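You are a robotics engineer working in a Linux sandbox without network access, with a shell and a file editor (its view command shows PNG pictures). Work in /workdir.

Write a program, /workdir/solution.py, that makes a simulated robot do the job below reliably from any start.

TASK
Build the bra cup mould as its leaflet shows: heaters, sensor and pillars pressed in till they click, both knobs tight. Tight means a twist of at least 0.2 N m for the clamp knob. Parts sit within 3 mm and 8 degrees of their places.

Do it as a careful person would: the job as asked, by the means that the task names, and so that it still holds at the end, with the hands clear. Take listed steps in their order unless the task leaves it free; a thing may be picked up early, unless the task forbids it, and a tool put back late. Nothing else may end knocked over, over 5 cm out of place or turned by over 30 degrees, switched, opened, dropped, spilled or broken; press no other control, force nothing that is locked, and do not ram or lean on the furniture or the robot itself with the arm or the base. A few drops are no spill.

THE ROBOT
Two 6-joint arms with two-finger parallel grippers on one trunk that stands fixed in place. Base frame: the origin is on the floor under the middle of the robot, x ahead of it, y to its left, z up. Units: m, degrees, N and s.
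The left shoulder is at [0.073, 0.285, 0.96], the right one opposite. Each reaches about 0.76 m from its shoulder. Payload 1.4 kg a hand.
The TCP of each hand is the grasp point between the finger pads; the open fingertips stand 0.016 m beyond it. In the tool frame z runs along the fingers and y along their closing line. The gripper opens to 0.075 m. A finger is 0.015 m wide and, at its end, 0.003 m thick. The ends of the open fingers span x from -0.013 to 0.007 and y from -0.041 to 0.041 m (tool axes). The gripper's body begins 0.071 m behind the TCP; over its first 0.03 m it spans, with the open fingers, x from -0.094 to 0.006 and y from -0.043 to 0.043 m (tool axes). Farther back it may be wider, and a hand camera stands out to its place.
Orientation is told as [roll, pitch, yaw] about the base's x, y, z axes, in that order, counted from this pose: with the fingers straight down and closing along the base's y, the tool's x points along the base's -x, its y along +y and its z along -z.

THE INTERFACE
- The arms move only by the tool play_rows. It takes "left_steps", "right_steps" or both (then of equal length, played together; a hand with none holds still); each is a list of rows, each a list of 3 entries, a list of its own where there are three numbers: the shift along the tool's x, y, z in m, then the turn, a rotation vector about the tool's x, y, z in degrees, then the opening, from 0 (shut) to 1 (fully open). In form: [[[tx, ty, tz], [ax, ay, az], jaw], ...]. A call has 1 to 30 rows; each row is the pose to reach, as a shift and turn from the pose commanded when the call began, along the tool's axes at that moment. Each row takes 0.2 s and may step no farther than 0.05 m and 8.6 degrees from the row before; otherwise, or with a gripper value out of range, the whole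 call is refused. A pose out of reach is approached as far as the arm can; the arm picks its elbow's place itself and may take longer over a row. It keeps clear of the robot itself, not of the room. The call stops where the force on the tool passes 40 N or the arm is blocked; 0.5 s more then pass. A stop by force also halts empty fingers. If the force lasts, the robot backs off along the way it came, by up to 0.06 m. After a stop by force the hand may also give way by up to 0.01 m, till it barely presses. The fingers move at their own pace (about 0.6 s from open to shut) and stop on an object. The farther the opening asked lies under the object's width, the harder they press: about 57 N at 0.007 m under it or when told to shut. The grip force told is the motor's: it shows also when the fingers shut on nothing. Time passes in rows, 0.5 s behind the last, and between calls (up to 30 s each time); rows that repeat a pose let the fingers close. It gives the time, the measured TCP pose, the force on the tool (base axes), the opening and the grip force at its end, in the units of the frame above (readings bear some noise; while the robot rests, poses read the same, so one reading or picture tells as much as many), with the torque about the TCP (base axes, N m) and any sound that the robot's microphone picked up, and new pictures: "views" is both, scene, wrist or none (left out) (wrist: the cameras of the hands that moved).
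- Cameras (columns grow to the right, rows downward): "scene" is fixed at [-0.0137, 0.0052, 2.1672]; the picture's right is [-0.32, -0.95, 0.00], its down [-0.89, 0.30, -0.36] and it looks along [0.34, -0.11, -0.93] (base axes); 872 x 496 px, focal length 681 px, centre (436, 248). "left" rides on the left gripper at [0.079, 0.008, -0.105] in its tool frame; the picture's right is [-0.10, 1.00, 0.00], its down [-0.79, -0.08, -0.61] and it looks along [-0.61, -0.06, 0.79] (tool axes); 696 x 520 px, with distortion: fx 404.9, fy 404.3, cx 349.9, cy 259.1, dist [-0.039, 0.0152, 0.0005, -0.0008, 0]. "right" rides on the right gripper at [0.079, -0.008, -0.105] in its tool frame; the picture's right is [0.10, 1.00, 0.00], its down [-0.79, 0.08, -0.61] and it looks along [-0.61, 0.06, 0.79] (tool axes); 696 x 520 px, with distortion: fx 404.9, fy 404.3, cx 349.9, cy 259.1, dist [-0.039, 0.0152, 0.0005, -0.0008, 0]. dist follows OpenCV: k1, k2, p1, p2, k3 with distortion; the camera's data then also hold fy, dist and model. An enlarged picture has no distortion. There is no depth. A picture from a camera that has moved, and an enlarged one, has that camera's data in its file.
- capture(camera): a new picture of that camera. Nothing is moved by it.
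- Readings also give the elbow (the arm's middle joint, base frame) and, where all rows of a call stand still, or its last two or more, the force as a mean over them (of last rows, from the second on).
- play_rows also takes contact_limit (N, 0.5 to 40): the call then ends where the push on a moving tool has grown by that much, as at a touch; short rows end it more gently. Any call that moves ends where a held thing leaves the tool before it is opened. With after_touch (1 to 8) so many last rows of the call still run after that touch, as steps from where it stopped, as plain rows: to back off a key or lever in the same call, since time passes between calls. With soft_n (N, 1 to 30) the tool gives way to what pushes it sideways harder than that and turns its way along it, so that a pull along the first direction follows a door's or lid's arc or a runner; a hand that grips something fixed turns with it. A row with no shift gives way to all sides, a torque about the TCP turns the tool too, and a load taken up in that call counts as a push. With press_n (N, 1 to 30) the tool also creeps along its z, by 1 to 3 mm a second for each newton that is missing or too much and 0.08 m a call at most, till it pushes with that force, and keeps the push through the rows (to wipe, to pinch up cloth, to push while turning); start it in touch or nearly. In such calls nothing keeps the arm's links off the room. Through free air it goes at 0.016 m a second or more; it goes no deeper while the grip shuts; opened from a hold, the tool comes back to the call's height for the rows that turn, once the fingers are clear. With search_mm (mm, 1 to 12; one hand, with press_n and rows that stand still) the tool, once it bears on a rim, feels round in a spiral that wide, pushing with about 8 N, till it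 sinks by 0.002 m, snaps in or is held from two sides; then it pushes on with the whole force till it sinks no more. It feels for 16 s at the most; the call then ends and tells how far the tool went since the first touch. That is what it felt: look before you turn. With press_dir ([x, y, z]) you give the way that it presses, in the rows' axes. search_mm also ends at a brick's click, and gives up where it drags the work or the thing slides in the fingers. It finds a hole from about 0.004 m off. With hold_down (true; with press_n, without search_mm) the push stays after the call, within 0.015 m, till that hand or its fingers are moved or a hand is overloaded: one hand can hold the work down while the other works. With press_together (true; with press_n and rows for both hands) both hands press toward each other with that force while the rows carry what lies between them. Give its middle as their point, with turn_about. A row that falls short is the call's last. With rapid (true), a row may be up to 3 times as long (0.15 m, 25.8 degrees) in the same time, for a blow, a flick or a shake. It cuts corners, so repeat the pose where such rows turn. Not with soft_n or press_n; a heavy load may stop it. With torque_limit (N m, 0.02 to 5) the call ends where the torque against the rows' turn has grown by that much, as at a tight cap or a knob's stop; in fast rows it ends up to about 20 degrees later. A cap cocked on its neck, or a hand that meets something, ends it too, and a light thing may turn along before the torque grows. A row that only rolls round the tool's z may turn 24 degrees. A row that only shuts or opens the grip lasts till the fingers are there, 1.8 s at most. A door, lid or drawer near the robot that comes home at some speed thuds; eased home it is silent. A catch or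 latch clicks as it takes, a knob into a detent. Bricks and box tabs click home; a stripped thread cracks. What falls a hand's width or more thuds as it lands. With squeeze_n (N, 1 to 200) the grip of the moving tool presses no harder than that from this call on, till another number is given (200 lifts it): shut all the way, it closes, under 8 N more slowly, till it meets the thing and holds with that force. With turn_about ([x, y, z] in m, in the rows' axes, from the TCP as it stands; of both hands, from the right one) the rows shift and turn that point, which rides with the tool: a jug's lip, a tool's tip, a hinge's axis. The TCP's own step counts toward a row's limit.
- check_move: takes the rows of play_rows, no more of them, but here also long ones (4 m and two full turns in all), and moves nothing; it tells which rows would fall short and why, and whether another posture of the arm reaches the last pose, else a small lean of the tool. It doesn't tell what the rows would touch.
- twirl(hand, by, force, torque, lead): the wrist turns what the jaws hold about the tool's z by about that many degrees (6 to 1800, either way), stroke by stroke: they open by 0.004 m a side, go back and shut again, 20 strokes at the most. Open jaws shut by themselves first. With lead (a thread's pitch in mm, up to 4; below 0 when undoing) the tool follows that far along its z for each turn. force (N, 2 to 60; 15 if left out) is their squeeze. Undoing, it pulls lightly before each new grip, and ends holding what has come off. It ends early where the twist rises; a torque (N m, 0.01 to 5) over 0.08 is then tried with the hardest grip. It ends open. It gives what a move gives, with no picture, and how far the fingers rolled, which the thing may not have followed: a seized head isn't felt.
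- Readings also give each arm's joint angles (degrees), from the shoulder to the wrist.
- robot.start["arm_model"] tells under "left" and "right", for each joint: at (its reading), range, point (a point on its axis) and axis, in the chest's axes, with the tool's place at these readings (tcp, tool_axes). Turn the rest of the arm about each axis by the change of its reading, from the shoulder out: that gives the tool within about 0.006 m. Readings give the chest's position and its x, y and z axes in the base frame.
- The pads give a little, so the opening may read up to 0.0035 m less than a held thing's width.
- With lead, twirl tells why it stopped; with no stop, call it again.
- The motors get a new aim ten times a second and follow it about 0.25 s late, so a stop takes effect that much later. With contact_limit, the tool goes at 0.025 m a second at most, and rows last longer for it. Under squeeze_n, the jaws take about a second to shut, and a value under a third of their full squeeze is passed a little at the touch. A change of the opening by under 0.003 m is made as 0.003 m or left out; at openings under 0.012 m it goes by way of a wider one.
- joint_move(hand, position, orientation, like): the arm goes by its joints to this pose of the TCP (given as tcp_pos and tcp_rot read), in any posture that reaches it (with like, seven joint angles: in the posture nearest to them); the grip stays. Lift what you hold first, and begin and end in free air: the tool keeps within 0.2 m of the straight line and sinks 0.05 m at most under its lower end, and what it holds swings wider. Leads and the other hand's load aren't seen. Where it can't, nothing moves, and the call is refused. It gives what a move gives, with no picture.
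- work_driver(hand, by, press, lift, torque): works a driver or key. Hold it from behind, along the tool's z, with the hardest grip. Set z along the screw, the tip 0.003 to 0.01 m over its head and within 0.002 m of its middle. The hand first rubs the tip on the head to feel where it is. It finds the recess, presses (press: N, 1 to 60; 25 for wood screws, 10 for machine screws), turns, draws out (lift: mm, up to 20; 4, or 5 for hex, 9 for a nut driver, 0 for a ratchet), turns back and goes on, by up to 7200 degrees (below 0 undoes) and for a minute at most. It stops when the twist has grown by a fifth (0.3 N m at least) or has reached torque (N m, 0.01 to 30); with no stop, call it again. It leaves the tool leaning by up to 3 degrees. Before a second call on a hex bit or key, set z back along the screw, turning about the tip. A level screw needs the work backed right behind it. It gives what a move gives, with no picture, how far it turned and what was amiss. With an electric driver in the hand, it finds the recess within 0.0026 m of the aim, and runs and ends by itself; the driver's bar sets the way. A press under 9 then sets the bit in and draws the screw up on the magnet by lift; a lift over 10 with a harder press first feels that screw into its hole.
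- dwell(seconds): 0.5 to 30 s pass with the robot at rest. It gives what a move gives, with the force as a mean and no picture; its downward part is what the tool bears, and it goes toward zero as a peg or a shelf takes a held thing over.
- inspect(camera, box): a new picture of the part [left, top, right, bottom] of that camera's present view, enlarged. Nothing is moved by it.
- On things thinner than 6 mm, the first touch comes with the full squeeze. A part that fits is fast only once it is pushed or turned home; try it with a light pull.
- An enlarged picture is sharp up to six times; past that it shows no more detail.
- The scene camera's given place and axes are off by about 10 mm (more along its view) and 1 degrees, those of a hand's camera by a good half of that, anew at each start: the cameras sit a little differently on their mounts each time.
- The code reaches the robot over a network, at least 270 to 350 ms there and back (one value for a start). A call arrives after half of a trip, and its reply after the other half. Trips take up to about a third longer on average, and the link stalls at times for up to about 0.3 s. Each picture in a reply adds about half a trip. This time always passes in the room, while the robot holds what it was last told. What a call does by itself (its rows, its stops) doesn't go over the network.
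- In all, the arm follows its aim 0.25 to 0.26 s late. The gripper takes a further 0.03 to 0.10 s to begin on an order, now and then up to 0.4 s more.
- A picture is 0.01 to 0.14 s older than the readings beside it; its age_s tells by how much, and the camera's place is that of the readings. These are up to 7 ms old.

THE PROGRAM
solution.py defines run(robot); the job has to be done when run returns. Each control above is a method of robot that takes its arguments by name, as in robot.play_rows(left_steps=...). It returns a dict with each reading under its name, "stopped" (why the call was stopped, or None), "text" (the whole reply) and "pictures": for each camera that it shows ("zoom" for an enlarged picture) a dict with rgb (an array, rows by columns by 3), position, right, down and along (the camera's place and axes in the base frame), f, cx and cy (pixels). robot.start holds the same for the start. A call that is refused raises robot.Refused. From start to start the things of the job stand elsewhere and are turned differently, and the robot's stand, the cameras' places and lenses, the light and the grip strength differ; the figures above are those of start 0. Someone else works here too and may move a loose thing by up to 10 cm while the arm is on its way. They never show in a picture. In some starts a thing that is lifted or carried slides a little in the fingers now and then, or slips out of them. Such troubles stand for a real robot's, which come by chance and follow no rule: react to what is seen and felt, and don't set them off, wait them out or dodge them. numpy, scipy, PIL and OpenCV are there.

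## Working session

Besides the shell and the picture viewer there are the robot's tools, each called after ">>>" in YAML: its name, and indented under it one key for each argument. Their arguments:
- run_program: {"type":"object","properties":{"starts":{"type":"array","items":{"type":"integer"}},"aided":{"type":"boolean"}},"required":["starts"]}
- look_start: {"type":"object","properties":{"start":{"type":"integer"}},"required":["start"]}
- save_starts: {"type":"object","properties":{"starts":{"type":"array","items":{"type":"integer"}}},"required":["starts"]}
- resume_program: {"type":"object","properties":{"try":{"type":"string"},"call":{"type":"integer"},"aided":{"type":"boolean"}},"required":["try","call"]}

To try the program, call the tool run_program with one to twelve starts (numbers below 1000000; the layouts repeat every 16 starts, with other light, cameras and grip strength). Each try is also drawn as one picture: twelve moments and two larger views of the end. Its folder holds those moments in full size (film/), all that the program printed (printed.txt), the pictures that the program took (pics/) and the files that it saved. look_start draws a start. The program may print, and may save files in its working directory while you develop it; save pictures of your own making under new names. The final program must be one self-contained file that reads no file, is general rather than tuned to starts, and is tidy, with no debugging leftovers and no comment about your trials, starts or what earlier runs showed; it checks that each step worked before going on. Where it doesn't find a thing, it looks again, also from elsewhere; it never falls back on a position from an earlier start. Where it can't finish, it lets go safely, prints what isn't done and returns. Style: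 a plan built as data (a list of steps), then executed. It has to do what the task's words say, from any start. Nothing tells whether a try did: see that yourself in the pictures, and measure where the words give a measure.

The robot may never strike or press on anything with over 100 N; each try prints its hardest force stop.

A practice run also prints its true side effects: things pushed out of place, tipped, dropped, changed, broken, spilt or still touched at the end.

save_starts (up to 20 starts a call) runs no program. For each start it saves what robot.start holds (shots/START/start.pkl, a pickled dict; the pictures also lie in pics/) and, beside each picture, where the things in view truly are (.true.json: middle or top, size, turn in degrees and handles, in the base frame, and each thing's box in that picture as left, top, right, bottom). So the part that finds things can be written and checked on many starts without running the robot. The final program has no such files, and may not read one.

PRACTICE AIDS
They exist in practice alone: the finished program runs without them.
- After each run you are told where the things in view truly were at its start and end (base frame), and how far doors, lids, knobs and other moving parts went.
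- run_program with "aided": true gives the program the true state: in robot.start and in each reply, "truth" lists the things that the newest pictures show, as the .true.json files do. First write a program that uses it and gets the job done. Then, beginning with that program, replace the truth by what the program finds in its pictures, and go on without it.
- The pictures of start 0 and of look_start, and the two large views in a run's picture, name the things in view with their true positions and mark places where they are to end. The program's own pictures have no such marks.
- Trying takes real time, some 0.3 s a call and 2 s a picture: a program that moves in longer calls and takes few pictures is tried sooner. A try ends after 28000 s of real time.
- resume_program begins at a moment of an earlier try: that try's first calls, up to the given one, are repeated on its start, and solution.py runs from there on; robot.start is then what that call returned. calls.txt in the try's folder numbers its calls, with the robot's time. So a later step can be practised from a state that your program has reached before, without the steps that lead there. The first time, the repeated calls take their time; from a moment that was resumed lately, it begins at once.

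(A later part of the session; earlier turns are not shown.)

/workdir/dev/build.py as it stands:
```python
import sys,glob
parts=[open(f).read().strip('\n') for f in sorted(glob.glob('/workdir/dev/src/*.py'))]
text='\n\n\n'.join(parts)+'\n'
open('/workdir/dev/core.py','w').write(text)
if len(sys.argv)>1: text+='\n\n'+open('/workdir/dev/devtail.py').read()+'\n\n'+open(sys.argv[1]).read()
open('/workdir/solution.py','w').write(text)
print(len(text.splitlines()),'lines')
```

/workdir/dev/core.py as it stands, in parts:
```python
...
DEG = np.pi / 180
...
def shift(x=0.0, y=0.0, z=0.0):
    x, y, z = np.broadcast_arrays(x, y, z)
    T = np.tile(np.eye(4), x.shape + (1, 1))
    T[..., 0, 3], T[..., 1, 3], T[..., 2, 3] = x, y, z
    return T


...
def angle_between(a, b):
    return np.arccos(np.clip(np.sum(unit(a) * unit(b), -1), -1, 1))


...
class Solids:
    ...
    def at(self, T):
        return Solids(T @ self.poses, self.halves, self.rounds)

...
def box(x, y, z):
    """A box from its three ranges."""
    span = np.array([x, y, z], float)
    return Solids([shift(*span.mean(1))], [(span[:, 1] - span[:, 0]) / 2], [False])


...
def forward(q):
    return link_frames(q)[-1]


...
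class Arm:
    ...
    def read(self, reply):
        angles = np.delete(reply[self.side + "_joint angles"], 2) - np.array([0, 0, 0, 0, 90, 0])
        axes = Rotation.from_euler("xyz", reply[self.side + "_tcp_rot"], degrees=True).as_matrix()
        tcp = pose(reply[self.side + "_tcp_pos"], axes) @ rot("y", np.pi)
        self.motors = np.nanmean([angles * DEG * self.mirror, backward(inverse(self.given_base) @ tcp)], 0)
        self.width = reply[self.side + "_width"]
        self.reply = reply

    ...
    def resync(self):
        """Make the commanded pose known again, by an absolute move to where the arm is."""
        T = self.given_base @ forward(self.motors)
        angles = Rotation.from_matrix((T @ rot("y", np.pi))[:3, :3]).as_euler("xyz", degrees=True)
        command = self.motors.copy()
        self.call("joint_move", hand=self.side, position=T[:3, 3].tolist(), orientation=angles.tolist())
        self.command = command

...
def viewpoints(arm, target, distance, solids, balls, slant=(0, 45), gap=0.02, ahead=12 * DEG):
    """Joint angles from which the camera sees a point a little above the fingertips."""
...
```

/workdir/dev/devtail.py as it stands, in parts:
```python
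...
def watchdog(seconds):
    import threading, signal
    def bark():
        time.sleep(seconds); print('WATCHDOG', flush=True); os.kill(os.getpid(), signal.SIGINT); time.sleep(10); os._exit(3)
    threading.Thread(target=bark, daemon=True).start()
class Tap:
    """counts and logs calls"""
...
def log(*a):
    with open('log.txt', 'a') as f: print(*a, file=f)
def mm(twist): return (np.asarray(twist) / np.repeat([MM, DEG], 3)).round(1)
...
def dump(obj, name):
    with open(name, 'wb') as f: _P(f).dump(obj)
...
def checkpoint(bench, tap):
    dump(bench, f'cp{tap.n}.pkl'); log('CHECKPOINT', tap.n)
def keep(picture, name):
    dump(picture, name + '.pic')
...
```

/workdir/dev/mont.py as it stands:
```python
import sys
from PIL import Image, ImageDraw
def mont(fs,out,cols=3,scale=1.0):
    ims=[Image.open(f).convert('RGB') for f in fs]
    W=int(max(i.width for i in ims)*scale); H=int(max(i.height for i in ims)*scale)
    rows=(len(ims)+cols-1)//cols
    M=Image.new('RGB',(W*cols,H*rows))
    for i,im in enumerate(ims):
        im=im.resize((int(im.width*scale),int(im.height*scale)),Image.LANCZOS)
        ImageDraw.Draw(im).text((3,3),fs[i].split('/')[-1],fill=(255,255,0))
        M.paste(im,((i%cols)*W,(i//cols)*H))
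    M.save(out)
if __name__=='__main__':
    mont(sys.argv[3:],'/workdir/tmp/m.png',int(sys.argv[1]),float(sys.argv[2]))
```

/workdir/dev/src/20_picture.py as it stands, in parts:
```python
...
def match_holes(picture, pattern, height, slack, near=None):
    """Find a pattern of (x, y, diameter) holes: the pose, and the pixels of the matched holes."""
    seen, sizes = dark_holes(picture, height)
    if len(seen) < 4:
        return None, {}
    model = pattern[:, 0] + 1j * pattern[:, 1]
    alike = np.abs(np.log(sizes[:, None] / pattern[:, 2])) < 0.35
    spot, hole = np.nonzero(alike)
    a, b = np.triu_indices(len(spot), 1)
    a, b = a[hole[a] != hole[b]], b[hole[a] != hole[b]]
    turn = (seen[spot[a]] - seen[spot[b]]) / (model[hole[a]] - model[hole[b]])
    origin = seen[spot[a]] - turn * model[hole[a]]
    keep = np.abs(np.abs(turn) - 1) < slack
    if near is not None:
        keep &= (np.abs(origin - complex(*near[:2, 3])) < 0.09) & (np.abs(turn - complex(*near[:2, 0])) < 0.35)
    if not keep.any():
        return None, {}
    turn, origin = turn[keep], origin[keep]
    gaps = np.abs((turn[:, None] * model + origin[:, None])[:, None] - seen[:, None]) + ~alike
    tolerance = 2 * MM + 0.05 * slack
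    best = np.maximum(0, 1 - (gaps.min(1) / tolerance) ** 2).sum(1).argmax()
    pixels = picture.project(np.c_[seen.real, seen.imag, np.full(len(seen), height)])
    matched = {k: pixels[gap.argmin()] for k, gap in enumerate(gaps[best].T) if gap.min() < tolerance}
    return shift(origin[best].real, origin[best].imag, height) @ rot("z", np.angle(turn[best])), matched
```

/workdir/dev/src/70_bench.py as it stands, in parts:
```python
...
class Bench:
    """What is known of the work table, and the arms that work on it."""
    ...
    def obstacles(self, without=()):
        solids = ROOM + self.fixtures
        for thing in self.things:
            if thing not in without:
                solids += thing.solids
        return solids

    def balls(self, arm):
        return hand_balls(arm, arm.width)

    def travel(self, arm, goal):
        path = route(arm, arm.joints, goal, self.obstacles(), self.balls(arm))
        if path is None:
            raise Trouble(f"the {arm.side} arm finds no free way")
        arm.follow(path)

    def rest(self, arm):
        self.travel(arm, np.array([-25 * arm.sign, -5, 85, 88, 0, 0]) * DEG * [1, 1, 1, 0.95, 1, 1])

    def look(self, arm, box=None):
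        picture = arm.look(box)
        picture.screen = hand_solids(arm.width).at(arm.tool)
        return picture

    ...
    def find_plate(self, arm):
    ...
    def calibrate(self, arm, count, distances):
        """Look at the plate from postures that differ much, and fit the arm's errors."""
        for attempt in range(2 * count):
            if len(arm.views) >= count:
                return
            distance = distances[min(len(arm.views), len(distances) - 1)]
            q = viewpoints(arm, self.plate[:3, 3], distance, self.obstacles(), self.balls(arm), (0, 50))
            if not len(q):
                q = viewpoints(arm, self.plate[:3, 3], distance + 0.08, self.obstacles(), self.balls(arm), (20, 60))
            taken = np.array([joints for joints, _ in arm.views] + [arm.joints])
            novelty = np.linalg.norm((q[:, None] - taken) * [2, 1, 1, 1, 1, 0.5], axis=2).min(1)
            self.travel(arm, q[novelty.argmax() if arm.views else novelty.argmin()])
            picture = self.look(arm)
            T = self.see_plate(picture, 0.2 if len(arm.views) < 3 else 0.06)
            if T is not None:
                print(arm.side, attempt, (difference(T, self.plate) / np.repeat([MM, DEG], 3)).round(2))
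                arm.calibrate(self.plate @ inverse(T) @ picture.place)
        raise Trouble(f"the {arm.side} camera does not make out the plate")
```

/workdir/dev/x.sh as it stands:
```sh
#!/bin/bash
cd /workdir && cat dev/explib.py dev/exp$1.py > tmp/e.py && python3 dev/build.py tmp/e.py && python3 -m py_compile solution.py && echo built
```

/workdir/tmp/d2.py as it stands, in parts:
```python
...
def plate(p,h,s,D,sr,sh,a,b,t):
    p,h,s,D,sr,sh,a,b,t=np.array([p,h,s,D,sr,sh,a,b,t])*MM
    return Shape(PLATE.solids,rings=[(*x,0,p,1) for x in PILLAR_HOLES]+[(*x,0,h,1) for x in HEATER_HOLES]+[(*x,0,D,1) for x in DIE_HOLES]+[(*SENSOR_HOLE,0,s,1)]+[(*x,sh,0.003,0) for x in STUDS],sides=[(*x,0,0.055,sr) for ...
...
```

```bash
cd /workdir && python3 - <<'EOF'
import re
p='dev/src/20_picture.py'; s=open(p).read()
s=s.replace("best = np.maximum(0, 1 - (gaps.min(1) / tolerance) ** 2).sum(1).argmax()","best = (np.maximum(0, 1 - (gaps.min(1) / tolerance) ** 2).sum(1) + 0.2 * turn.real).argmax()")
open(p,'w').write(s)
p='dev/src/70_bench.py'; s=open(p).read()
s=s.replace("                print(arm.side, attempt,","                log(arm.side, attempt,")
open(p,'w').write(s)
EOF
cat > dev/exp7.py <<'EOF'
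def run(robot):
    watchdog(1500)
    tap = Tap(robot); B = Bench(tap); R, L = B.arms['right'], B.arms['left']
    for a in (R, L): a.resync()
    for a in (L, R): B.rest(a)
    B.find_plate(R); log('plate', B.plate[:3, 3] * 1000, np.arctan2(B.plate[1, 0], B.plate[0, 0]) / DEG)
    B.fixtures += (box((0.15, 0.5), (-0.25, 0.25), (-0.02, 0.1)) + box((0.22, 0.5), (-0.25, 0.25), (-0.02, 0.22)) + box((-0.4, 0.5), (0.68, 1), (-0.1, 1)) + box((-0.4, 0.5), (-1.2, -0.72), (-0.1, 0.18))).at(B.plate)
    n = 0; truths = []
    for a, targets in ((R, [(0.08, -0.03), (-0.14, -0.06), (-0.13, -0.33), (-0.08, -0.58), (0.15, -0.55), (0.13, -0.3)]), (L, [(-0.14, 0.1), (-0.15, 0.38), (0.06, 0.34)])):
        B.calibrate(a, 8, [0.36, 0.33, 0.3, 0.28, 0.26])
        log(a.side, mm(a.errors[:6]), a.errors[6:12] / DEG, mm(a.errors[12:]))
        for x, y in targets:
            P = (B.plate @ shift(x, y, -0.011))[:3, 3]
            q = np.concatenate([viewpoints(a, P, d, B.obstacles(), B.balls(a), (0, 48), ahead=15 * DEG) for d in (0.31, 0.36, 0.42)])
            if not len(q): log('no view', x, y); continue
            eye = (a.base @ forward(q) @ a.mount)[:, :3, 3]
            cost = angle_between(eye - P, Z) / (10 * DEG) + np.abs(q - a.joints).sum(1) / (90 * DEG) + np.linalg.norm(eye - P, axis=1) / 0.1
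            B.travel(a, q[cost.argmin()]); pic = B.look(a); keep(pic, f'v{n}'); n += 1; truths.append(tap.truth)
            log('view', x, y, angle_between(eye - P, Z)[cost.argmin()] / DEG, np.linalg.norm(eye - P, axis=1)[cost.argmin()])
        B.rest(a)
    dump(truths, 'truths.pkl'); checkpoint(B, tap); print('checkpoint', tap.n)
EOF
dev/x.sh 7
```

```text
895 lines
built
```

>>> run_program:
  starts: [0,1,2,3,4,5,6,7]
  aided: true

```text
start 0: the program crashed; ended at 110 s after 41 calls; force stops 0; side effects: none; picture: runs/017_start0/film.png
truly, at the start (base frame, m): die spring middle [0.323, -0.084, 0.763], turned 53.0 degrees; die spring middle [0.608, -0.129, 0.763], turned -62.0 degrees; die spring middle [0.396, -0.47, 0.763], turned -11.0 degrees; die spring middle [0.476, -0.676, 0.763], turned 38.0 degrees; cup die middle [0.377, 0.274, 0.769], turned -96.0 degrees; cup die middle [0.336, 0.057, 0.77], turned -179.0 degrees; clamp frame middle [0.55, 0.125, 0.766], turned -90.0 degrees; guide pillar middle [0.573, -0.387, 0.787], turned -100.0 degrees; guide pillar middle [0.565, -0.436, 0.787], turned -100.0 degrees; guide pillar middle [0.557, -0.486, 0.787], turned -100.0 degrees; guide pillar middle [0.548, -0.535, 0.787], turned -100.0 degrees; heater cartridge middle [0.3, -0.511, 0.748], turned -29.0 degrees; heater cartridge middle [0.377, -0.376, 0.748], turned 174.0 degrees; heater cartridge middle [0.748, -0.465, 0.748], turned -130.0 degrees; heater cartridge middle [0.678, -0.613, 0.748], turned 131.0 degrees; heat sensor middle [0.703, -0.492, 0.746], turned 175.0 degrees
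truly, at the end (base frame, m): die spring middle [0.323, -0.084, 0.763], turned 53.0 degrees; die spring middle [0.608, -0.129, 0.763], turned -62.0 degrees; die spring middle [0.396, -0.47, 0.763], turned -11.0 degrees; die spring middle [0.476, -0.676, 0.763], turned 38.0 degrees; cup die middle [0.377, 0.274, 0.769], turned -96.0 degrees; cup die middle [0.336, 0.057, 0.77], turned -179.0 degrees; clamp frame middle [0.55, 0.125, 0.766], turned -90.0 degrees; guide pillar middle [0.573, -0.387, 0.787], turned -100.0 degrees; guide pillar middle [0.565, -0.436, 0.787], turned -100.0 degrees; guide pillar middle [0.557, -0.486, 0.787], turned -100.0 degrees; guide pillar middle [0.548, -0.535, 0.787], turned -100.0 degrees; heater cartridge middle [0.3, -0.511, 0.748], turned -29.0 degrees; heater cartridge middle [0.377, -0.376, 0.748], turned 174.0 degrees; heater cartridge middle [0.748, -0.465, 0.748], turned -130.0 degrees; heater cartridge middle [0.678, -0.613, 0.748], turned 131.0 degrees; heat sensor middle [0.703, -0.492, 0.746], turned 175.0 degrees
Traceback (most recent call last):
  File "solution.py", line 884, in run
    B.calibrate(a, 8, [0.36, 0.33, 0.3, 0.28, 0.26])
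    ~~~~~~~~~~~^^^^^^^^^^^^^^^^^^^^^^^^^^^^^^^^^^^^^
  File "solution.py", line 784, in calibrate
    self.travel(arm, q[novelty.argmax() if arm.views else novelty.argmin()])
    ~~~~~~~~~~~^^^^^^^^^^^^^^^^^^^^^^^^^^^^^^^^^^^^^^^^^^^^^^^^^^^^^^^^^^^^^
  File "solution.py", line 738, in travel
    arm.follow(path)
    ~~~~~~~~~~^^^^^^
  File "solution.py", line 558, in follow
    self.send(np.array(commands), **options)
    ~~~~~~~~~^^^^^^^^^^^^^^^^^^^^^^^^^^^^^^^
  File "solution.py", line 543, in send
    raise Trouble(f"the {self.side} arm was stopped: {self.reply['stopped']}")
<run_path>.Trouble: the left arm was stopped: stopped in row 12 (left hand): the arm was blocked; the commanded pose is now the measured one

start 1: the program ran to its end; ended at 200 s after 74 calls; force stops 0; side effects: none; picture: runs/017_start1/film.png
truly, at the start (base frame, m): die spring middle [0.42, -0.038, 0.763], turned -19.0 degrees; die spring middle [0.358, 0.065, 0.763], turned 41.0 degrees; die spring middle [0.65, -0.038, 0.763], turned 116.0 degrees; die spring middle [0.44, -0.189, 0.763], turned 126.0 degrees; cup die middle [0.443, 0.443, 0.78], turned -83.0 degrees; cup die middle [0.383, 0.288, 0.77], turned -37.0 degrees; clamp frame middle [0.605, 0.425, 0.766], turned 91.0 degrees; guide pillar middle [0.619, -0.176, 0.787], turned -97.0 degrees; guide pillar middle [0.614, -0.225, 0.787], turned -97.0 degrees; guide pillar middle [0.608, -0.275, 0.787], turned -97.0 degrees; guide pillar middle [0.602, -0.325, 0.787], turned -97.0 degrees; heater cartridge middle [0.598, -0.464, 0.748], turned 153.0 degrees; heater cartridge middle [0.409, 0.018, 0.748], turned -94.0 degrees; heater cartridge middle [0.437, -0.347, 0.748], turned 166.0 degrees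; heater cartridge middle [0.482, -0.447, 0.748], turned 16.0 degrees; heat sensor middle [0.391, -0.146, 0.746], turned -62.0 degrees
truly, at the end (base frame, m): die spring middle [0.42, -0.038, 0.763], turned -19.0 degrees; die spring middle [0.358, 0.065, 0.763], turned 41.0 degrees; die spring middle [0.65, -0.038, 0.763], turned 116.0 degrees; die spring middle [0.44, -0.189, 0.763], turned 126.0 degrees; cup die middle [0.443, 0.443, 0.78], turned -83.0 degrees; cup die middle [0.383, 0.288, 0.77], turned -37.0 degrees; clamp frame middle [0.605, 0.425, 0.766], turned 91.0 degrees; guide pillar middle [0.619, -0.176, 0.787], turned -97.0 degrees; guide pillar middle [0.614, -0.225, 0.787], turned -97.0 degrees; guide pillar middle [0.608, -0.275, 0.787], turned -97.0 degrees; guide pillar middle [0.602, -0.325, 0.787], turned -97.0 degrees; heater cartridge middle [0.598, -0.464, 0.748], turned 153.0 degrees; heater cartridge middle [0.409, 0.018, 0.748], turned -94.0 degrees; heater cartridge middle [0.437, -0.347, 0.748], turned 166.0 degrees; heater cartridge middle [0.482, -0.447, 0.748], turned 16.0 degrees; heat sensor middle [0.391, -0.146, 0.746], turned -62.0 degrees
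checkpoint 74

start 2: the program ran to its end; ended at 198 s after 73 calls; force stops 0; side effects: none; picture: runs/017_start2/film.png
truly, at the start (base frame, m): die spring middle [0.556, -0.452, 0.763], turned 170.0 degrees; die spring middle [0.416, -0.186, 0.763], turned 143.0 degrees; die spring middle [0.435, -0.392, 0.763], turned -4.0 degrees; die spring middle [0.496, -0.411, 0.763], turned 24.0 degrees; cup die middle [0.434, 0.317, 0.77], turned 150.0 degrees; cup die middle [0.413, -0.014, 0.768], turned 91.0 degrees; clamp frame middle [0.732, 0.228, 0.766], turned 2.0 degrees; guide pillar middle [0.702, -0.353, 0.787], turned -91.0 degrees; guide pillar middle [0.701, -0.403, 0.787], turned -91.0 degrees; guide pillar middle [0.701, -0.453, 0.787], turned -91.0 degrees; guide pillar middle [0.7, -0.503, 0.787], turned -91.0 degrees; heater cartridge middle [0.412, -0.136, 0.748], turned 101.0 degrees; heater cartridge middle [0.469, -0.227, 0.748], turned 70.0 degrees; heater cartridge middle [0.492, -0.348, 0.748], turned -63.0 degrees; heater cartridge middle [0.468, -0.611, 0.748], turned 152.0 degrees; heat sensor middle [0.468, -0.501, 0.746], turned -51.0 degrees
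truly, at the end (base frame, m): die spring middle [0.556, -0.452, 0.763], turned 170.0 degrees; die spring middle [0.416, -0.186, 0.763], turned 143.0 degrees; die spring middle [0.435, -0.392, 0.763], turned -4.0 degrees; die spring middle [0.496, -0.411, 0.763], turned 24.0 degrees; cup die middle [0.434, 0.317, 0.77], turned 150.0 degrees; cup die middle [0.413, -0.014, 0.768], turned 91.0 degrees; clamp frame middle [0.732, 0.228, 0.766], turned 2.0 degrees; guide pillar middle [0.702, -0.353, 0.787], turned -91.0 degrees; guide pillar middle [0.701, -0.403, 0.787], turned -91.0 degrees; guide pillar middle [0.701, -0.453, 0.787], turned -91.0 degrees; guide pillar middle [0.7, -0.503, 0.787], turned -91.0 degrees; heater cartridge middle [0.412, -0.136, 0.748], turned 101.0 degrees; heater cartridge middle [0.469, -0.227, 0.748], turned 70.0 degrees; heater cartridge middle [0.492, -0.348, 0.748], turned -63.0 degrees; heater cartridge middle [0.468, -0.611, 0.748], turned 152.0 degrees; heat sensor middle [0.468, -0.501, 0.746], turned -51.0 degrees
checkpoint 73

start 3: the program crashed; ended at 190 s after 71 calls; force stops 0; side effects: none; picture: runs/017_start3/film.png
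truly, at the start (base frame, m): die spring middle [0.426, -0.501, 0.763], turned 33.0 degrees; die spring middle [0.356, -0.33, 0.763], turned 55.0 degrees; die spring middle [0.696, -0.52, 0.763], turned -4.0 degrees; die spring middle [0.383, -0.251, 0.763], turned 96.0 degrees; cup die middle [0.327, 0.232, 0.78], turned -92.0 degrees; cup die middle [0.323, 0.092, 0.78], turned -92.0 degrees; clamp frame middle [0.591, 0.331, 0.766], turned -21.0 degrees; guide pillar middle [0.58, -0.285, 0.787], turned -90.0 degrees; guide pillar middle [0.58, -0.335, 0.787], turned -90.0 degrees; guide pillar middle [0.58, -0.385, 0.787], turned -90.0 degrees; guide pillar middle [0.58, -0.435, 0.787], turned -90.0 degrees; heater cartridge middle [0.443, -0.435, 0.748], turned -171.0 degrees; heater cartridge middle [0.373, -0.077, 0.748], turned 149.0 degrees; heater cartridge middle [0.733, -0.447, 0.748], turned 133.0 degrees; heater cartridge middle [0.675, -0.323, 0.748], turned 5.0 degrees; heat sensor middle [0.325, -0.458, 0.746], turned 55.0 degrees
truly, at the end (base frame, m): die spring middle [0.426, -0.501, 0.763], turned 33.0 degrees; die spring middle [0.356, -0.33, 0.763], turned 55.0 degrees; die spring middle [0.696, -0.52, 0.763], turned -4.0 degrees; die spring middle [0.383, -0.251, 0.763], turned 96.0 degrees; cup die middle [0.327, 0.232, 0.78], turned -92.0 degrees; cup die middle [0.323, 0.092, 0.78], turned -92.0 degrees; clamp frame middle [0.591, 0.331, 0.766], turned -21.0 degrees; guide pillar middle [0.58, -0.285, 0.787], turned -90.0 degrees; guide pillar middle [0.58, -0.335, 0.787], turned -90.0 degrees; guide pillar middle [0.58, -0.385, 0.787], turned -90.0 degrees; guide pillar middle [0.58, -0.435, 0.787], turned -90.0 degrees; heater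 cartridge middle [0.443, -0.435, 0.748], turned -171.0 degrees; heater cartridge middle [0.373, -0.077, 0.748], turned 149.0 degrees; heater cartridge middle [0.733, -0.447, 0.748], turned 133.0 degrees; heater cartridge middle [0.675, -0.323, 0.748], turned 5.0 degrees; heat sensor middle [0.325, -0.458, 0.746], turned 55.0 degrees
Traceback (most recent call last):
  File "solution.py", line 892, in run
    B.travel(a, q[cost.argmin()]); pic = B.look(a); keep(pic, f'v{n}'); n += 1; truths.append(tap.truth)
    ~~~~~~~~^^^^^^^^^^^^^^^^^^^^^
  File "solution.py", line 738, in travel
    arm.follow(path)
    ~~~~~~~~~~^^^^^^
  File "solution.py", line 558, in follow
    self.send(np.array(commands), **options)
    ~~~~~~~~~^^^^^^^^^^^^^^^^^^^^^^^^^^^^^^^
  File "solution.py", line 543, in send
    raise Trouble(f"the {self.side} arm was stopped: {self.reply['stopped']}")
<run_path>.Trouble: the left arm was stopped: stopped in row 15 (left hand): the arm was blocked (forearm on something outside); the commanded pose is now the measured one

start 4: the program ran to its end; ended at 196 s after 74 calls; force stops 0; side effects: none; picture: runs/017_start4/film.png
truly, at the start (base frame, m): die spring middle [0.439, 0.056, 0.763], turned -74.0 degrees; die spring middle [0.415, -0.511, 0.763], turned 80.0 degrees; die spring middle [0.395, -0.224, 0.763], turned 32.0 degrees; die spring middle [0.421, -0.344, 0.763], turned 166.0 degrees; cup die middle [0.491, 0.339, 0.78], turned -102.0 degrees; cup die middle [0.463, 0.202, 0.78], turned -102.0 degrees; clamp frame middle [0.65, 0.275, 0.766], turned -90.0 degrees; guide pillar middle [0.687, -0.231, 0.787], turned -101.0 degrees; guide pillar middle [0.678, -0.28, 0.787], turned -101.0 degrees; guide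 pillar middle [0.668, -0.329, 0.787], turned -101.0 degrees; guide pillar middle [0.658, -0.379, 0.787], turned -101.0 degrees; heater cartridge middle [0.422, -0.017, 0.748], turned 154.0 degrees; heater cartridge middle [0.505, -0.429, 0.748], turned -115.0 degrees; heater cartridge middle [0.471, -0.341, 0.748], turned -44.0 degrees; heater cartridge middle [0.462, -0.282, 0.748], turned 67.0 degrees; heat sensor middle [0.525, -0.52, 0.746], turned -85.0 degrees
truly, at the end (base frame, m): die spring middle [0.439, 0.056, 0.763], turned -74.0 degrees; die spring middle [0.415, -0.511, 0.763], turned 80.0 degrees; die spring middle [0.395, -0.224, 0.763], turned 32.0 degrees; die spring middle [0.421, -0.344, 0.763], turned 166.0 degrees; cup die middle [0.491, 0.339, 0.78], turned -102.0 degrees; cup die middle [0.463, 0.202, 0.78], turned -102.0 degrees; clamp frame middle [0.65, 0.275, 0.766], turned -90.0 degrees; guide pillar middle [0.687, -0.231, 0.787], turned -101.0 degrees; guide pillar middle [0.678, -0.28, 0.787], turned -101.0 degrees; guide pillar middle [0.668, -0.329, 0.787], turned -101.0 degrees; guide pillar middle [0.658, -0.379, 0.787], turned -101.0 degrees; heater cartridge middle [0.422, -0.017, 0.748], turned 154.0 degrees; heater cartridge middle [0.505, -0.429, 0.748], turned -115.0 degrees; heater cartridge middle [0.471, -0.341, 0.748], turned -44.0 degrees; heater cartridge middle [0.462, -0.282, 0.748], turned 67.0 degrees; heat sensor middle [0.525, -0.52, 0.746], turned -85.0 degrees
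checkpoint 74

start 5: the program crashed; ended at 107 s after 42 calls; force stops 0; side effects: none; picture: runs/017_start5/film.png
truly, at the start (base frame, m): die spring middle [0.351, -0.407, 0.763], turned 136.0 degrees; die spring middle [0.598, -0.678, 0.763], turned 114.0 degrees; die spring middle [0.369, -0.175, 0.763], turned 51.0 degrees; die spring middle [0.371, -0.499, 0.763], turned -9.0 degrees; cup die middle [0.311, 0.242, 0.77], turned 72.0 degrees; cup die middle [0.3, 0.021, 0.771], turned -23.0 degrees; clamp frame middle [0.572, 0.223, 0.765], turned 83.0 degrees; guide pillar middle [0.542, -0.405, 0.787], turned -89.0 degrees; guide pillar middle [0.542, -0.455, 0.787], turned -89.0 degrees; guide pillar middle [0.542, -0.505, 0.787], turned -89.0 degrees; guide pillar middle [0.543, -0.555, 0.787], turned -89.0 degrees; heater cartridge middle [0.409, -0.531, 0.748], turned 5.0 degrees; heater cartridge middle [0.342, -0.455, 0.748], turned 108.0 degrees; heater cartridge middle [0.333, -0.254, 0.748], turned -146.0 degrees; heater cartridge middle [0.304, -0.322, 0.748], turned -135.0 degrees; heat sensor middle [0.38, -0.64, 0.746], turned 4.0 degrees
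truly, at the end (base frame, m): die spring middle [0.351, -0.407, 0.763], turned 136.0 degrees; die spring middle [0.598, -0.678, 0.763], turned 114.0 degrees; die spring middle [0.369, -0.175, 0.763], turned 51.0 degrees; die spring middle [0.371, -0.499, 0.763], turned -9.0 degrees; cup die middle [0.311, 0.242, 0.77], turned 72.0 degrees; cup die middle [0.3, 0.021, 0.771], turned -23.0 degrees; clamp frame middle [0.572, 0.223, 0.765], turned 83.0 degrees; guide pillar middle [0.542, -0.405, 0.787], turned -89.0 degrees; guide pillar middle [0.542, -0.455, 0.787], turned -89.0 degrees; guide pillar middle [0.542, -0.505, 0.787], turned -89.0 degrees; guide pillar middle [0.543, -0.555, 0.787], turned -89.0 degrees; heater cartridge middle [0.409, -0.531, 0.748], turned 5.0 degrees; heater cartridge middle [0.342, -0.455, 0.748], turned 108.0 degrees; heater cartridge middle [0.333, -0.254, 0.748], turned -146.0 degrees; heater cartridge middle [0.304, -0.322, 0.748], turned -135.0 degrees; heat sensor middle [0.38, -0.64, 0.746], turned 4.0 degrees
Traceback (most recent call last):
  File "solution.py", line 884, in run
    B.calibrate(a, 8, [0.36, 0.33, 0.3, 0.28, 0.26])
    ~~~~~~~~~~~^^^^^^^^^^^^^^^^^^^^^^^^^^^^^^^^^^^^^
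  File "solution.py", line 784, in calibrate
    self.travel(arm, q[novelty.argmax() if arm.views else novelty.argmin()])
    ~~~~~~~~~~~^^^^^^^^^^^^^^^^^^^^^^^^^^^^^^^^^^^^^^^^^^^^^^^^^^^^^^^^^^^^^
  File "solution.py", line 738, in travel
    arm.follow(path)
    ~~~~~~~~~~^^^^^^
  File "solution.py", line 558, in follow
    self.send(np.array(commands), **options)
    ~~~~~~~~~^^^^^^^^^^^^^^^^^^^^^^^^^^^^^^^
  File "solution.py", line 543, in send
    raise Trouble(f"the {self.side} arm was stopped: {self.reply['stopped']}")
<run_path>.Trouble: the left arm was stopped: stopped in row 13 (left hand): the arm was blocked (forearm on something outside); the commanded pose is now the measured one

start 6: the program crashed; ended at 178 s after 67 calls; force stops 0; side effects: none; picture: runs/017_start6/film.png
truly, at the start (base frame, m): die spring middle [0.336, -0.289, 0.763], turned 168.0 degrees; die spring middle [0.269, -0.31, 0.763], turned -16.0 degrees; die spring middle [0.282, 0.018, 0.763], turned 12.0 degrees; die spring middle [0.483, -0.552, 0.763], turned 78.0 degrees; cup die middle [0.324, 0.423, 0.77], turned 8.0 degrees; cup die middle [0.324, 0.188, 0.78], turned -83.0 degrees; clamp frame middle [0.566, 0.376, 0.766], turned -17.0 degrees; guide pillar middle [0.495, -0.238, 0.787], turned -97.0 degrees; guide pillar middle [0.489, -0.288, 0.787], turned -97.0 degrees; guide pillar middle [0.482, -0.337, 0.787], turned -97.0 degrees; guide pillar middle [0.476, -0.387, 0.787], turned -97.0 degrees; heater cartridge middle [0.241, -0.254, 0.748], turned 41.0 degrees; heater cartridge middle [0.648, -0.284, 0.748], turned 3.0 degrees; heater cartridge middle [0.283, -0.047, 0.748], turned -167.0 degrees; heater cartridge middle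 [0.315, -0.108, 0.748], turned 149.0 degrees; heat sensor middle [0.588, -0.283, 0.746], turned -47.0 degrees
truly, at the end (base frame, m): die spring middle [0.336, -0.289, 0.763], turned 168.0 degrees; die spring middle [0.269, -0.31, 0.763], turned -16.0 degrees; die spring middle [0.483, -0.552, 0.763], turned 78.0 degrees; cup die middle [0.324, 0.423, 0.77], turned 8.0 degrees; cup die middle [0.324, 0.188, 0.78], turned -83.0 degrees; clamp frame middle [0.566, 0.376, 0.766], turned -17.0 degrees; guide pillar middle [0.495, -0.238, 0.787], turned -97.0 degrees; guide pillar middle [0.489, -0.288, 0.787], turned -97.0 degrees; guide pillar middle [0.482, -0.337, 0.787], turned -97.0 degrees; guide pillar middle [0.476, -0.387, 0.787], turned -97.0 degrees; heater cartridge middle [0.241, -0.254, 0.748], turned 41.0 degrees; heater cartridge middle [0.648, -0.284, 0.748], turned 3.0 degrees; heater cartridge middle [0.283, -0.047, 0.748], turned -167.0 degrees; heater cartridge middle [0.315, -0.108, 0.748], turned 149.0 degrees; heat sensor middle [0.588, -0.283, 0.746], turned -47.0 degrees; clamp knob middle [0.261, -0.119, 0.747], turned -101.0 degrees
Traceback (most recent call last):
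  File "solution.py", line 892, in run
    B.travel(a, q[cost.argmin()]); pic = B.look(a); keep(pic, f'v{n}'); n += 1; truths.append(tap.truth)
    ~~~~~~~~^^^^^^^^^^^^^^^^^^^^^
  File "solution.py", line 738, in travel
    arm.follow(path)
    ~~~~~~~~~~^^^^^^
  File "solution.py", line 558, in follow
    self.send(np.array(commands), **options)
    ~~~~~~~~~^^^^^^^^^^^^^^^^^^^^^^^^^^^^^^^
  File "solution.py", line 543, in send
    raise Trouble(f"the {self.side} arm was stopped: {self.reply['stopped']}")
<run_path>.Trouble: the left arm was stopped: stopped in row 11 (left hand): the arm was blocked; the commanded pose is now the measured one

start 7: the program ran to its end; ended at 204 s after 75 calls; force stops 0; side effects: none; picture: runs/017_start7/film.png
truly, at the start (base frame, m): die spring middle [0.313, 0.048, 0.763], turned 141.0 degrees; die spring middle [0.405, -0.295, 0.763], turned 14.0 degrees; die spring middle [0.284, -0.163, 0.763], turned -179.0 degrees; die spring middle [0.645, -0.401, 0.763], turned -31.0 degrees; cup die middle [0.3, 0.312, 0.78], turned -91.0 degrees; cup die middle [0.298, 0.172, 0.78], turned -91.0 degrees; clamp frame middle [0.508, 0.321, 0.766], turned -3.0 degrees; guide pillar middle [0.53, -0.285, 0.787], turned -90.0 degrees; guide pillar middle [0.53, -0.335, 0.787], turned -90.0 degrees; guide pillar middle [0.53, -0.385, 0.787], turned -90.0 degrees; guide pillar middle [0.53, -0.435, 0.787], turned -90.0 degrees; heater cartridge middle [0.239, -0.182, 0.748], turned -175.0 degrees; heater cartridge middle [0.315, -0.239, 0.748], turned -28.0 degrees; heater cartridge middle [0.551, -0.144, 0.748], turned -16.0 degrees; heater cartridge middle [0.32, -0.394, 0.748], turned 114.0 degrees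; heat sensor middle [0.599, -0.486, 0.746], turned -145.0 degrees
truly, at the end (base frame, m): die spring middle [0.313, 0.048, 0.763], turned 141.0 degrees; die spring middle [0.405, -0.295, 0.763], turned 14.0 degrees; die spring middle [0.284, -0.163, 0.763], turned -179.0 degrees; die spring middle [0.645, -0.401, 0.763], turned -31.0 degrees; cup die middle [0.3, 0.312, 0.78], turned -91.0 degrees; cup die middle [0.298, 0.172, 0.78], turned -91.0 degrees; clamp frame middle [0.508, 0.321, 0.766], turned -3.0 degrees; guide pillar middle [0.53, -0.285, 0.787], turned -90.0 degrees; guide pillar middle [0.53, -0.335, 0.787], turned -90.0 degrees; guide pillar middle [0.53, -0.385, 0.787], turned -90.0 degrees; guide pillar middle [0.53, -0.435, 0.787], turned -90.0 degrees; heater cartridge middle [0.239, -0.182, 0.748], turned -175.0 degrees; heater cartridge middle [0.315, -0.239, 0.748], turned -28.0 degrees; heater cartridge middle [0.551, -0.144, 0.748], turned -16.0 degrees; heater cartridge middle [0.32, -0.394, 0.748], turned 114.0 degrees; heat sensor middle [0.599, -0.486, 0.746], turned -145.0 degrees
checkpoint 75
```

```bash
cd /workdir; for s in 0 1 2 3 4 5 6 7; do echo == $s; grep -v "^   #" runs/017_start$s/log.txt | grep -v "^right [0-4] \|^left [0-5] \|^view" | cut -c1-150; done; grep "^view" runs/017_start1/log.txt
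```

```text
== 0
plate [ 484.01 -196.31  761.  ] 2.409863791882516
right 5 [ 0.94 -0.76  0.06 -0.1  -0.18 -0.15]
right 6 [-0.25  0.85 -0.07  0.06 -0.05  0.14]
right [  3.6 -33.2  -3.4  -0.3  -1.    0.3] [ 1.33 -0.18  0.32  0.47 -2.81  2.49] [-9.   1.7 11.1  0.2  0.   0. ]
== 1
plate [549.68  11.64 761.  ] -3.6566804747228985
right 5 [ 1.7   0.81  1.72  0.08 -0.26 -0.06]
right 6 [-0.12 -0.02 -0.09 -0.04 -0.03  0.02]
right [-1.  32.4 -7.  -0.2 -0.8 -0.6] [-2.8  -0.37 -0.3   2.27  1.71 -4.1 ] [ 1.5  3.   2.5 -0.2 -0.2 -0.1]
left 6 [ 1.19  1.3   0.84  0.07 -0.02  0.01]
left 7 [ 0.19 -0.47  0.08  0.06 -0.09  0.05]
left [27.8 26.9 -3.1  0.2 -1.3 -0.7] [-2.87  0.13  0.33 -1.07  0.91  0.52] [ 5.3 -3.9 -6.9 -0.2  0.4  0.1]
CHECKPOINT 74
== 2
plate [ 584.23 -147.95  761.  ] 0.13901945119398806
right 5 [ 0.09 -2.14 -0.86 -0.03 -0.13 -0.17]
right 6 [-1.9   0.28 -1.78 -0.03  0.41  0.11]
right [ -5.5 -19.9  -7.1  -0.4  -0.3  -0. ] [-0.11 -0.38 -1.36  1.16 -2.08  0.48] [-3.3  6.2  3.2 -0.1 -0.2 -0.1]
left 6 [ 0.14 -0.94 -0.01  0.16 -0.12 -0.21]
left 7 [ 0.43 -1.65 -1.06 -0.32 -0.51 -0.21]
left [ -2.9 -10.4   0.3   0.6  -0.3   0.1] [ 0.25 -0.48 -0.11  0.53  1.42 -1.97] [ 7.2 -0.4 -4.8  0.4 -0.1 -0. ]
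CHECKPOINT 73
== 3
plate [506.95 -74.18 761.  ] -3.440491135823683
right 5 [ 1.63 -2.01 -2.1  -0.03  0.18 -0.08]
right 6 [ 1.6   0.51 -0.48  0.02  0.12  0.  ]
right [23.1 38.7 -6.2 -0.4 -0.5 -0.6] [-2.46 -0.65  0.1   4.44  1.23 -3.32] [ 4.  -5.8 -3.  -0.2  0.5  0. ]
left 6 [-0.35  0.67  0.15  0.11 -0.06 -0.03]
left 7 [-0.12 -0.97 -0.19  0.06  0.19 -0.09]
left [43.2 37.  -4.6  0.2 -0.5 -0.6] [-2.62 -0.43 -0.01  0.51  0.6  -1.99] [-7.8  4.5  7.8 -0.1  0.5 -0.1]
== 4
plate [587.15 -27.16 761.  ] 1.5153893669859004
right 5 [-0.47 -0.17 -0.88 -0.22  0.13  0.03]
right 6 [ 0.24 -0.49  0.56 -0.12  0.04 -0.13]
right [ 4.9 -6.2 -3.6 -0.2 -0.1  0.2] [ 1.01 -0.91  0.02  0.03 -0.41  1.68] [-2.  -3.1 -6.1 -0.1  0.8  0.1]
left 6 [-0.16 -0.33 -0.2   0.03 -0.19 -0.06]
left 7 [0.33 1.34 0.12 0.02 0.04 0.05]
left [-17.5  -8.5  -1.5   0.2  -0.8   0.3] [ 1.25 -0.   -0.15 -1.58 -0.04  2.49] [ 8.   0.6 -1.  -0.3  0.3  0. ]
CHECKPOINT 74
== 5
plate [ 499.52 -171.08  761.  ] 1.1220075409256332
right 5 [ 0.74 -0.16  0.35  0.14  0.38  0.13]
right 6 [ 0.71 -2.17 -0.21  0.1   0.15 -0.24]
right [25.7  7.2 -6.2  0.  -1.1  0.3] [1.11 0.06 0.17 3.16 1.36 1.19] [-0.2 -1.4 -0.2  0.3  0.3  0. ]
== 6
plate [441.28 -32.5  761.  ] -1.4582452447414798
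right 5 [ 0.86 -0.17  0.3  -0.04 -0.14 -0.14]
right 6 [-0.5   0.04 -1.19 -0.03  0.1   0.05]
right [-3.  13.8 -4.6 -0.1 -0.6 -0.2] [-0.97 -0.18 -0.4   0.97  0.81 -1.5 ] [ 1.5 -2.2  2.6 -0.2 -0.   0. ]
left 6 [ 0.56 -0.36  0.65 -0.15  0.14 -0.06]
left 7 [ 0.42  0.59 -0.57  0.07  0.18  0.05]
left [12.1  8.3 -4.9  0.2 -0.4 -0.4] [-1.64 -1.02  0.25  0.45 -2.23  0.33] [-1.8  0.7 -1.2  0.3 -0.  -0. ]
== 7
plate [430.43 -80.94 761.  ] 0.5535872998735007
right 5 [-0.68  0.32 -0.55 -0.2   0.01  0.15]
right 6 [ 0.02  0.3  -0.13 -0.03 -0.   -0.07]
right [-11.8   2.6  -3.8   0.1  -0.7   0.1] [ 0.45 -0.04 -0.62 -0.28  1.03  0.22] [-0.5  0.3 -1.8  0.2 -0.4 -0. ]
left 6 [-1.47 -0.75  0.    0.18 -0.14 -0.06]
left 7 [ 1.66 -1.46  2.01 -0.16 -0.67  0.18]
left [-3.7  2.3 -0.4  0.6 -0.3 -0. ] [-0.07 -0.2  -0.79  2.94 -1.15 -1.68] [-3.4  3.3  3.1 -0.1 -0.7 -0.1]
CHECKPOINT 75
view 0.08 -0.03 11.999999999999986 0.30999999999999983
view -0.14 -0.06 0.0 0.30999999999999983
view -0.13 -0.33 0.0 0.30999999999999983
view -0.08 -0.58 0.0 0.30999999999999983
view 0.15 -0.55 24.000000000000053 0.30999999999999983
view 0.13 -0.3 12.000000000000016 0.3100000000000001
view -0.14 0.1 0.0 0.31000000000000005
view -0.15 0.38 0.0 0.31000000000000005
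view 0.06 0.34 11.999999999999986 0.31000000000000005
```

```bash
cd /workdir; for s in 0 3 5 6; do tail -2 runs/017_start$s/log.txt | cut -c1-130; done; python3 dev/mont.py 2 0.75 $(for s in 0 3 5 6; do ls runs/017_start$s/film/11_*; done)
```

```text
   #40 t106.8 play_rows r n11 p[0.287, -0.4218, 1.0863] F[2.1, -1.6, 1.7] w0.0751 g0.0  
   #41 t110.0 play_rows l n18 p[0.4101, 0.2934, 1.0361] F[0.5, 0.1, -0.4] w0.0751 g0.0 stopped in row 12 (left hand): the arm was 
view -0.15 0.38 0.0 0.30999999999999983
   #71 t190.3 play_rows l n20 p[0.4304, 0.3128, 0.9634] F[1.4, 0.4, 0.6] w0.075 g0.0 stopped in row 15 (left hand): the arm was bl
   #41 t103.5 play_rows r n11 p[0.3009, -0.4156, 1.0896] F[1.2, -0.7, 1.9] w0.075 g0.0  
   #42 t106.8 play_rows l n18 p[0.3975, 0.2963, 1.0454] F[0.5, -0.7, 0.3] w0.075 g0.1 stopped in row 13 (left hand): the arm was b
view -0.15 0.38 0.0 0.31000000000000005
   #67 t178.3 play_rows l n18 p[0.3898, 0.3784, 0.9443] F[0.9, 0.0, 0.6] w0.0751 g0.0 stopped in row 11 (left hand): the arm was b
```

View /workdir/tmp/m.png

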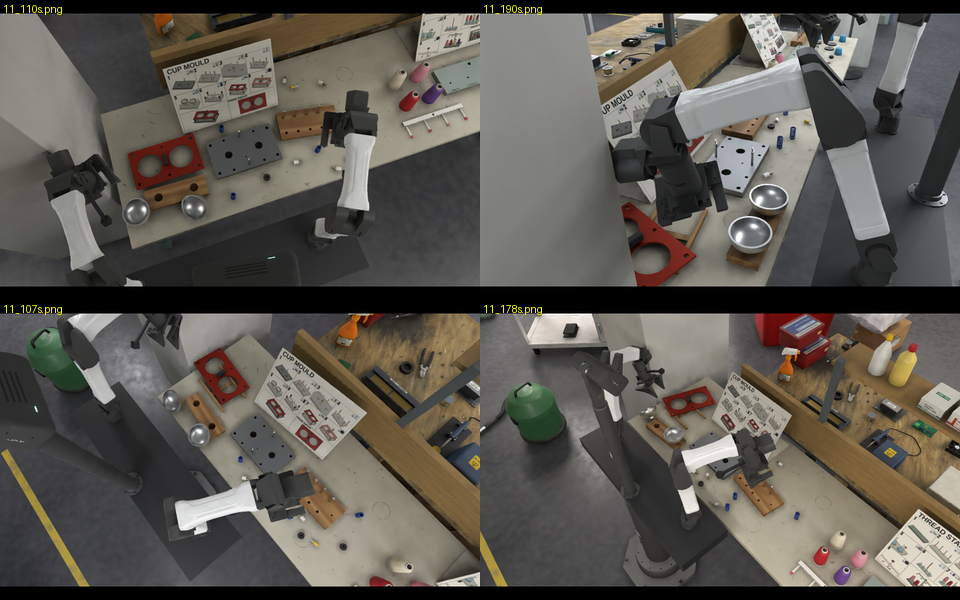

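```bash
cd /workdir && cat dev/vis0.py | head -30; ls shots/0 shots/0/pics; python3 - <<'EOF'
import sys; sys.path.insert(0,'dev')
from mont import mont
mont([f'shots/{i}/pics/000_scene.png' for i in (0,5,6,3,13,8)],'tmp/m.png',2,0.8)
EOF
```

```text
import numpy as np, cv2, json
from PIL import Image
def load(path):
    c=json.load(open(path.replace('.png','.json')))
    c={k:(np.array(v,float) if isinstance(v,list) else v) for k,v in c.items()}
    c['rgb']=np.array(Image.open(path).convert('RGB'))
    return c
def Kof(c): return np.array([[c['f'],0,c['cx']],[0,c.get('fy',c['f']),c['cy']],[0,0,1.]]), np.array(c.get('dist',np.zeros(5)),float)
def Rof(c):
    M=np.stack([c['right'],c['down'],c['along']],1); u,_,v=np.linalg.svd(M); return u@v
def rays(c,uv):
    K,D=Kof(c); n=cv2.undistortPoints(np.array(uv,float).reshape(-1,1,2)+0.5,K,D).reshape(-1,2)
    return np.c_[n,np.ones(len(n))]@Rof(c).T
def onz(c,uv,z):
    d=rays(c,uv); return c['position']+d*((z-c['position'][2])/d[:,2:])
def proj(c,P):
    K,D=Kof(c); X=(np.array(P,float).reshape(-1,3)-c['position'])@Rof(c)
    return cv2.projectPoints(X,np.zeros(3),np.zeros(3),K,D)[0].reshape(-1,2)-0.5
def dark_blobs(rgb):
    g=cv2.GaussianBlur(rgb.astype(np.float32).mean(2),(0,0),0.7)
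    bg=cv2.morphologyEx(g,cv2.MORPH_CLOSE,cv2.getStructuringElement(cv2.MORPH_ELLIPSE,(81,81)))
    bg=cv2.medianBlur(g.astype(np.uint8),101).astype(np.float32)
    m=(g<0.6*bg).astype(np.uint8)
    out=[]
    for c in cv2.findContours(m,cv2.RETR_LIST,cv2.CHAIN_APPROX_NONE)[0]:
        if len(c)<12: continue
        e=cv2.fitEllipse(c); a=cv2.contourArea(c)
        if abs(a/(np.pi/4*e[1][0]*e[1][1]+1e-9)-1)<0.04 and min(e[1])>0.25*max(e[1]): out.append((e[0][0],e[0][1],e[1][0]+1,e[1][1]+1,c[:,0]))
    return out
shots/0:
pics
start.pkl

shots/0/pics:
000_left.json
000_left.png
000_left.true.json
000_right.json
000_right.png
000_right.true.json
000_scene.json
000_scene.png
000_scene.true.json
```

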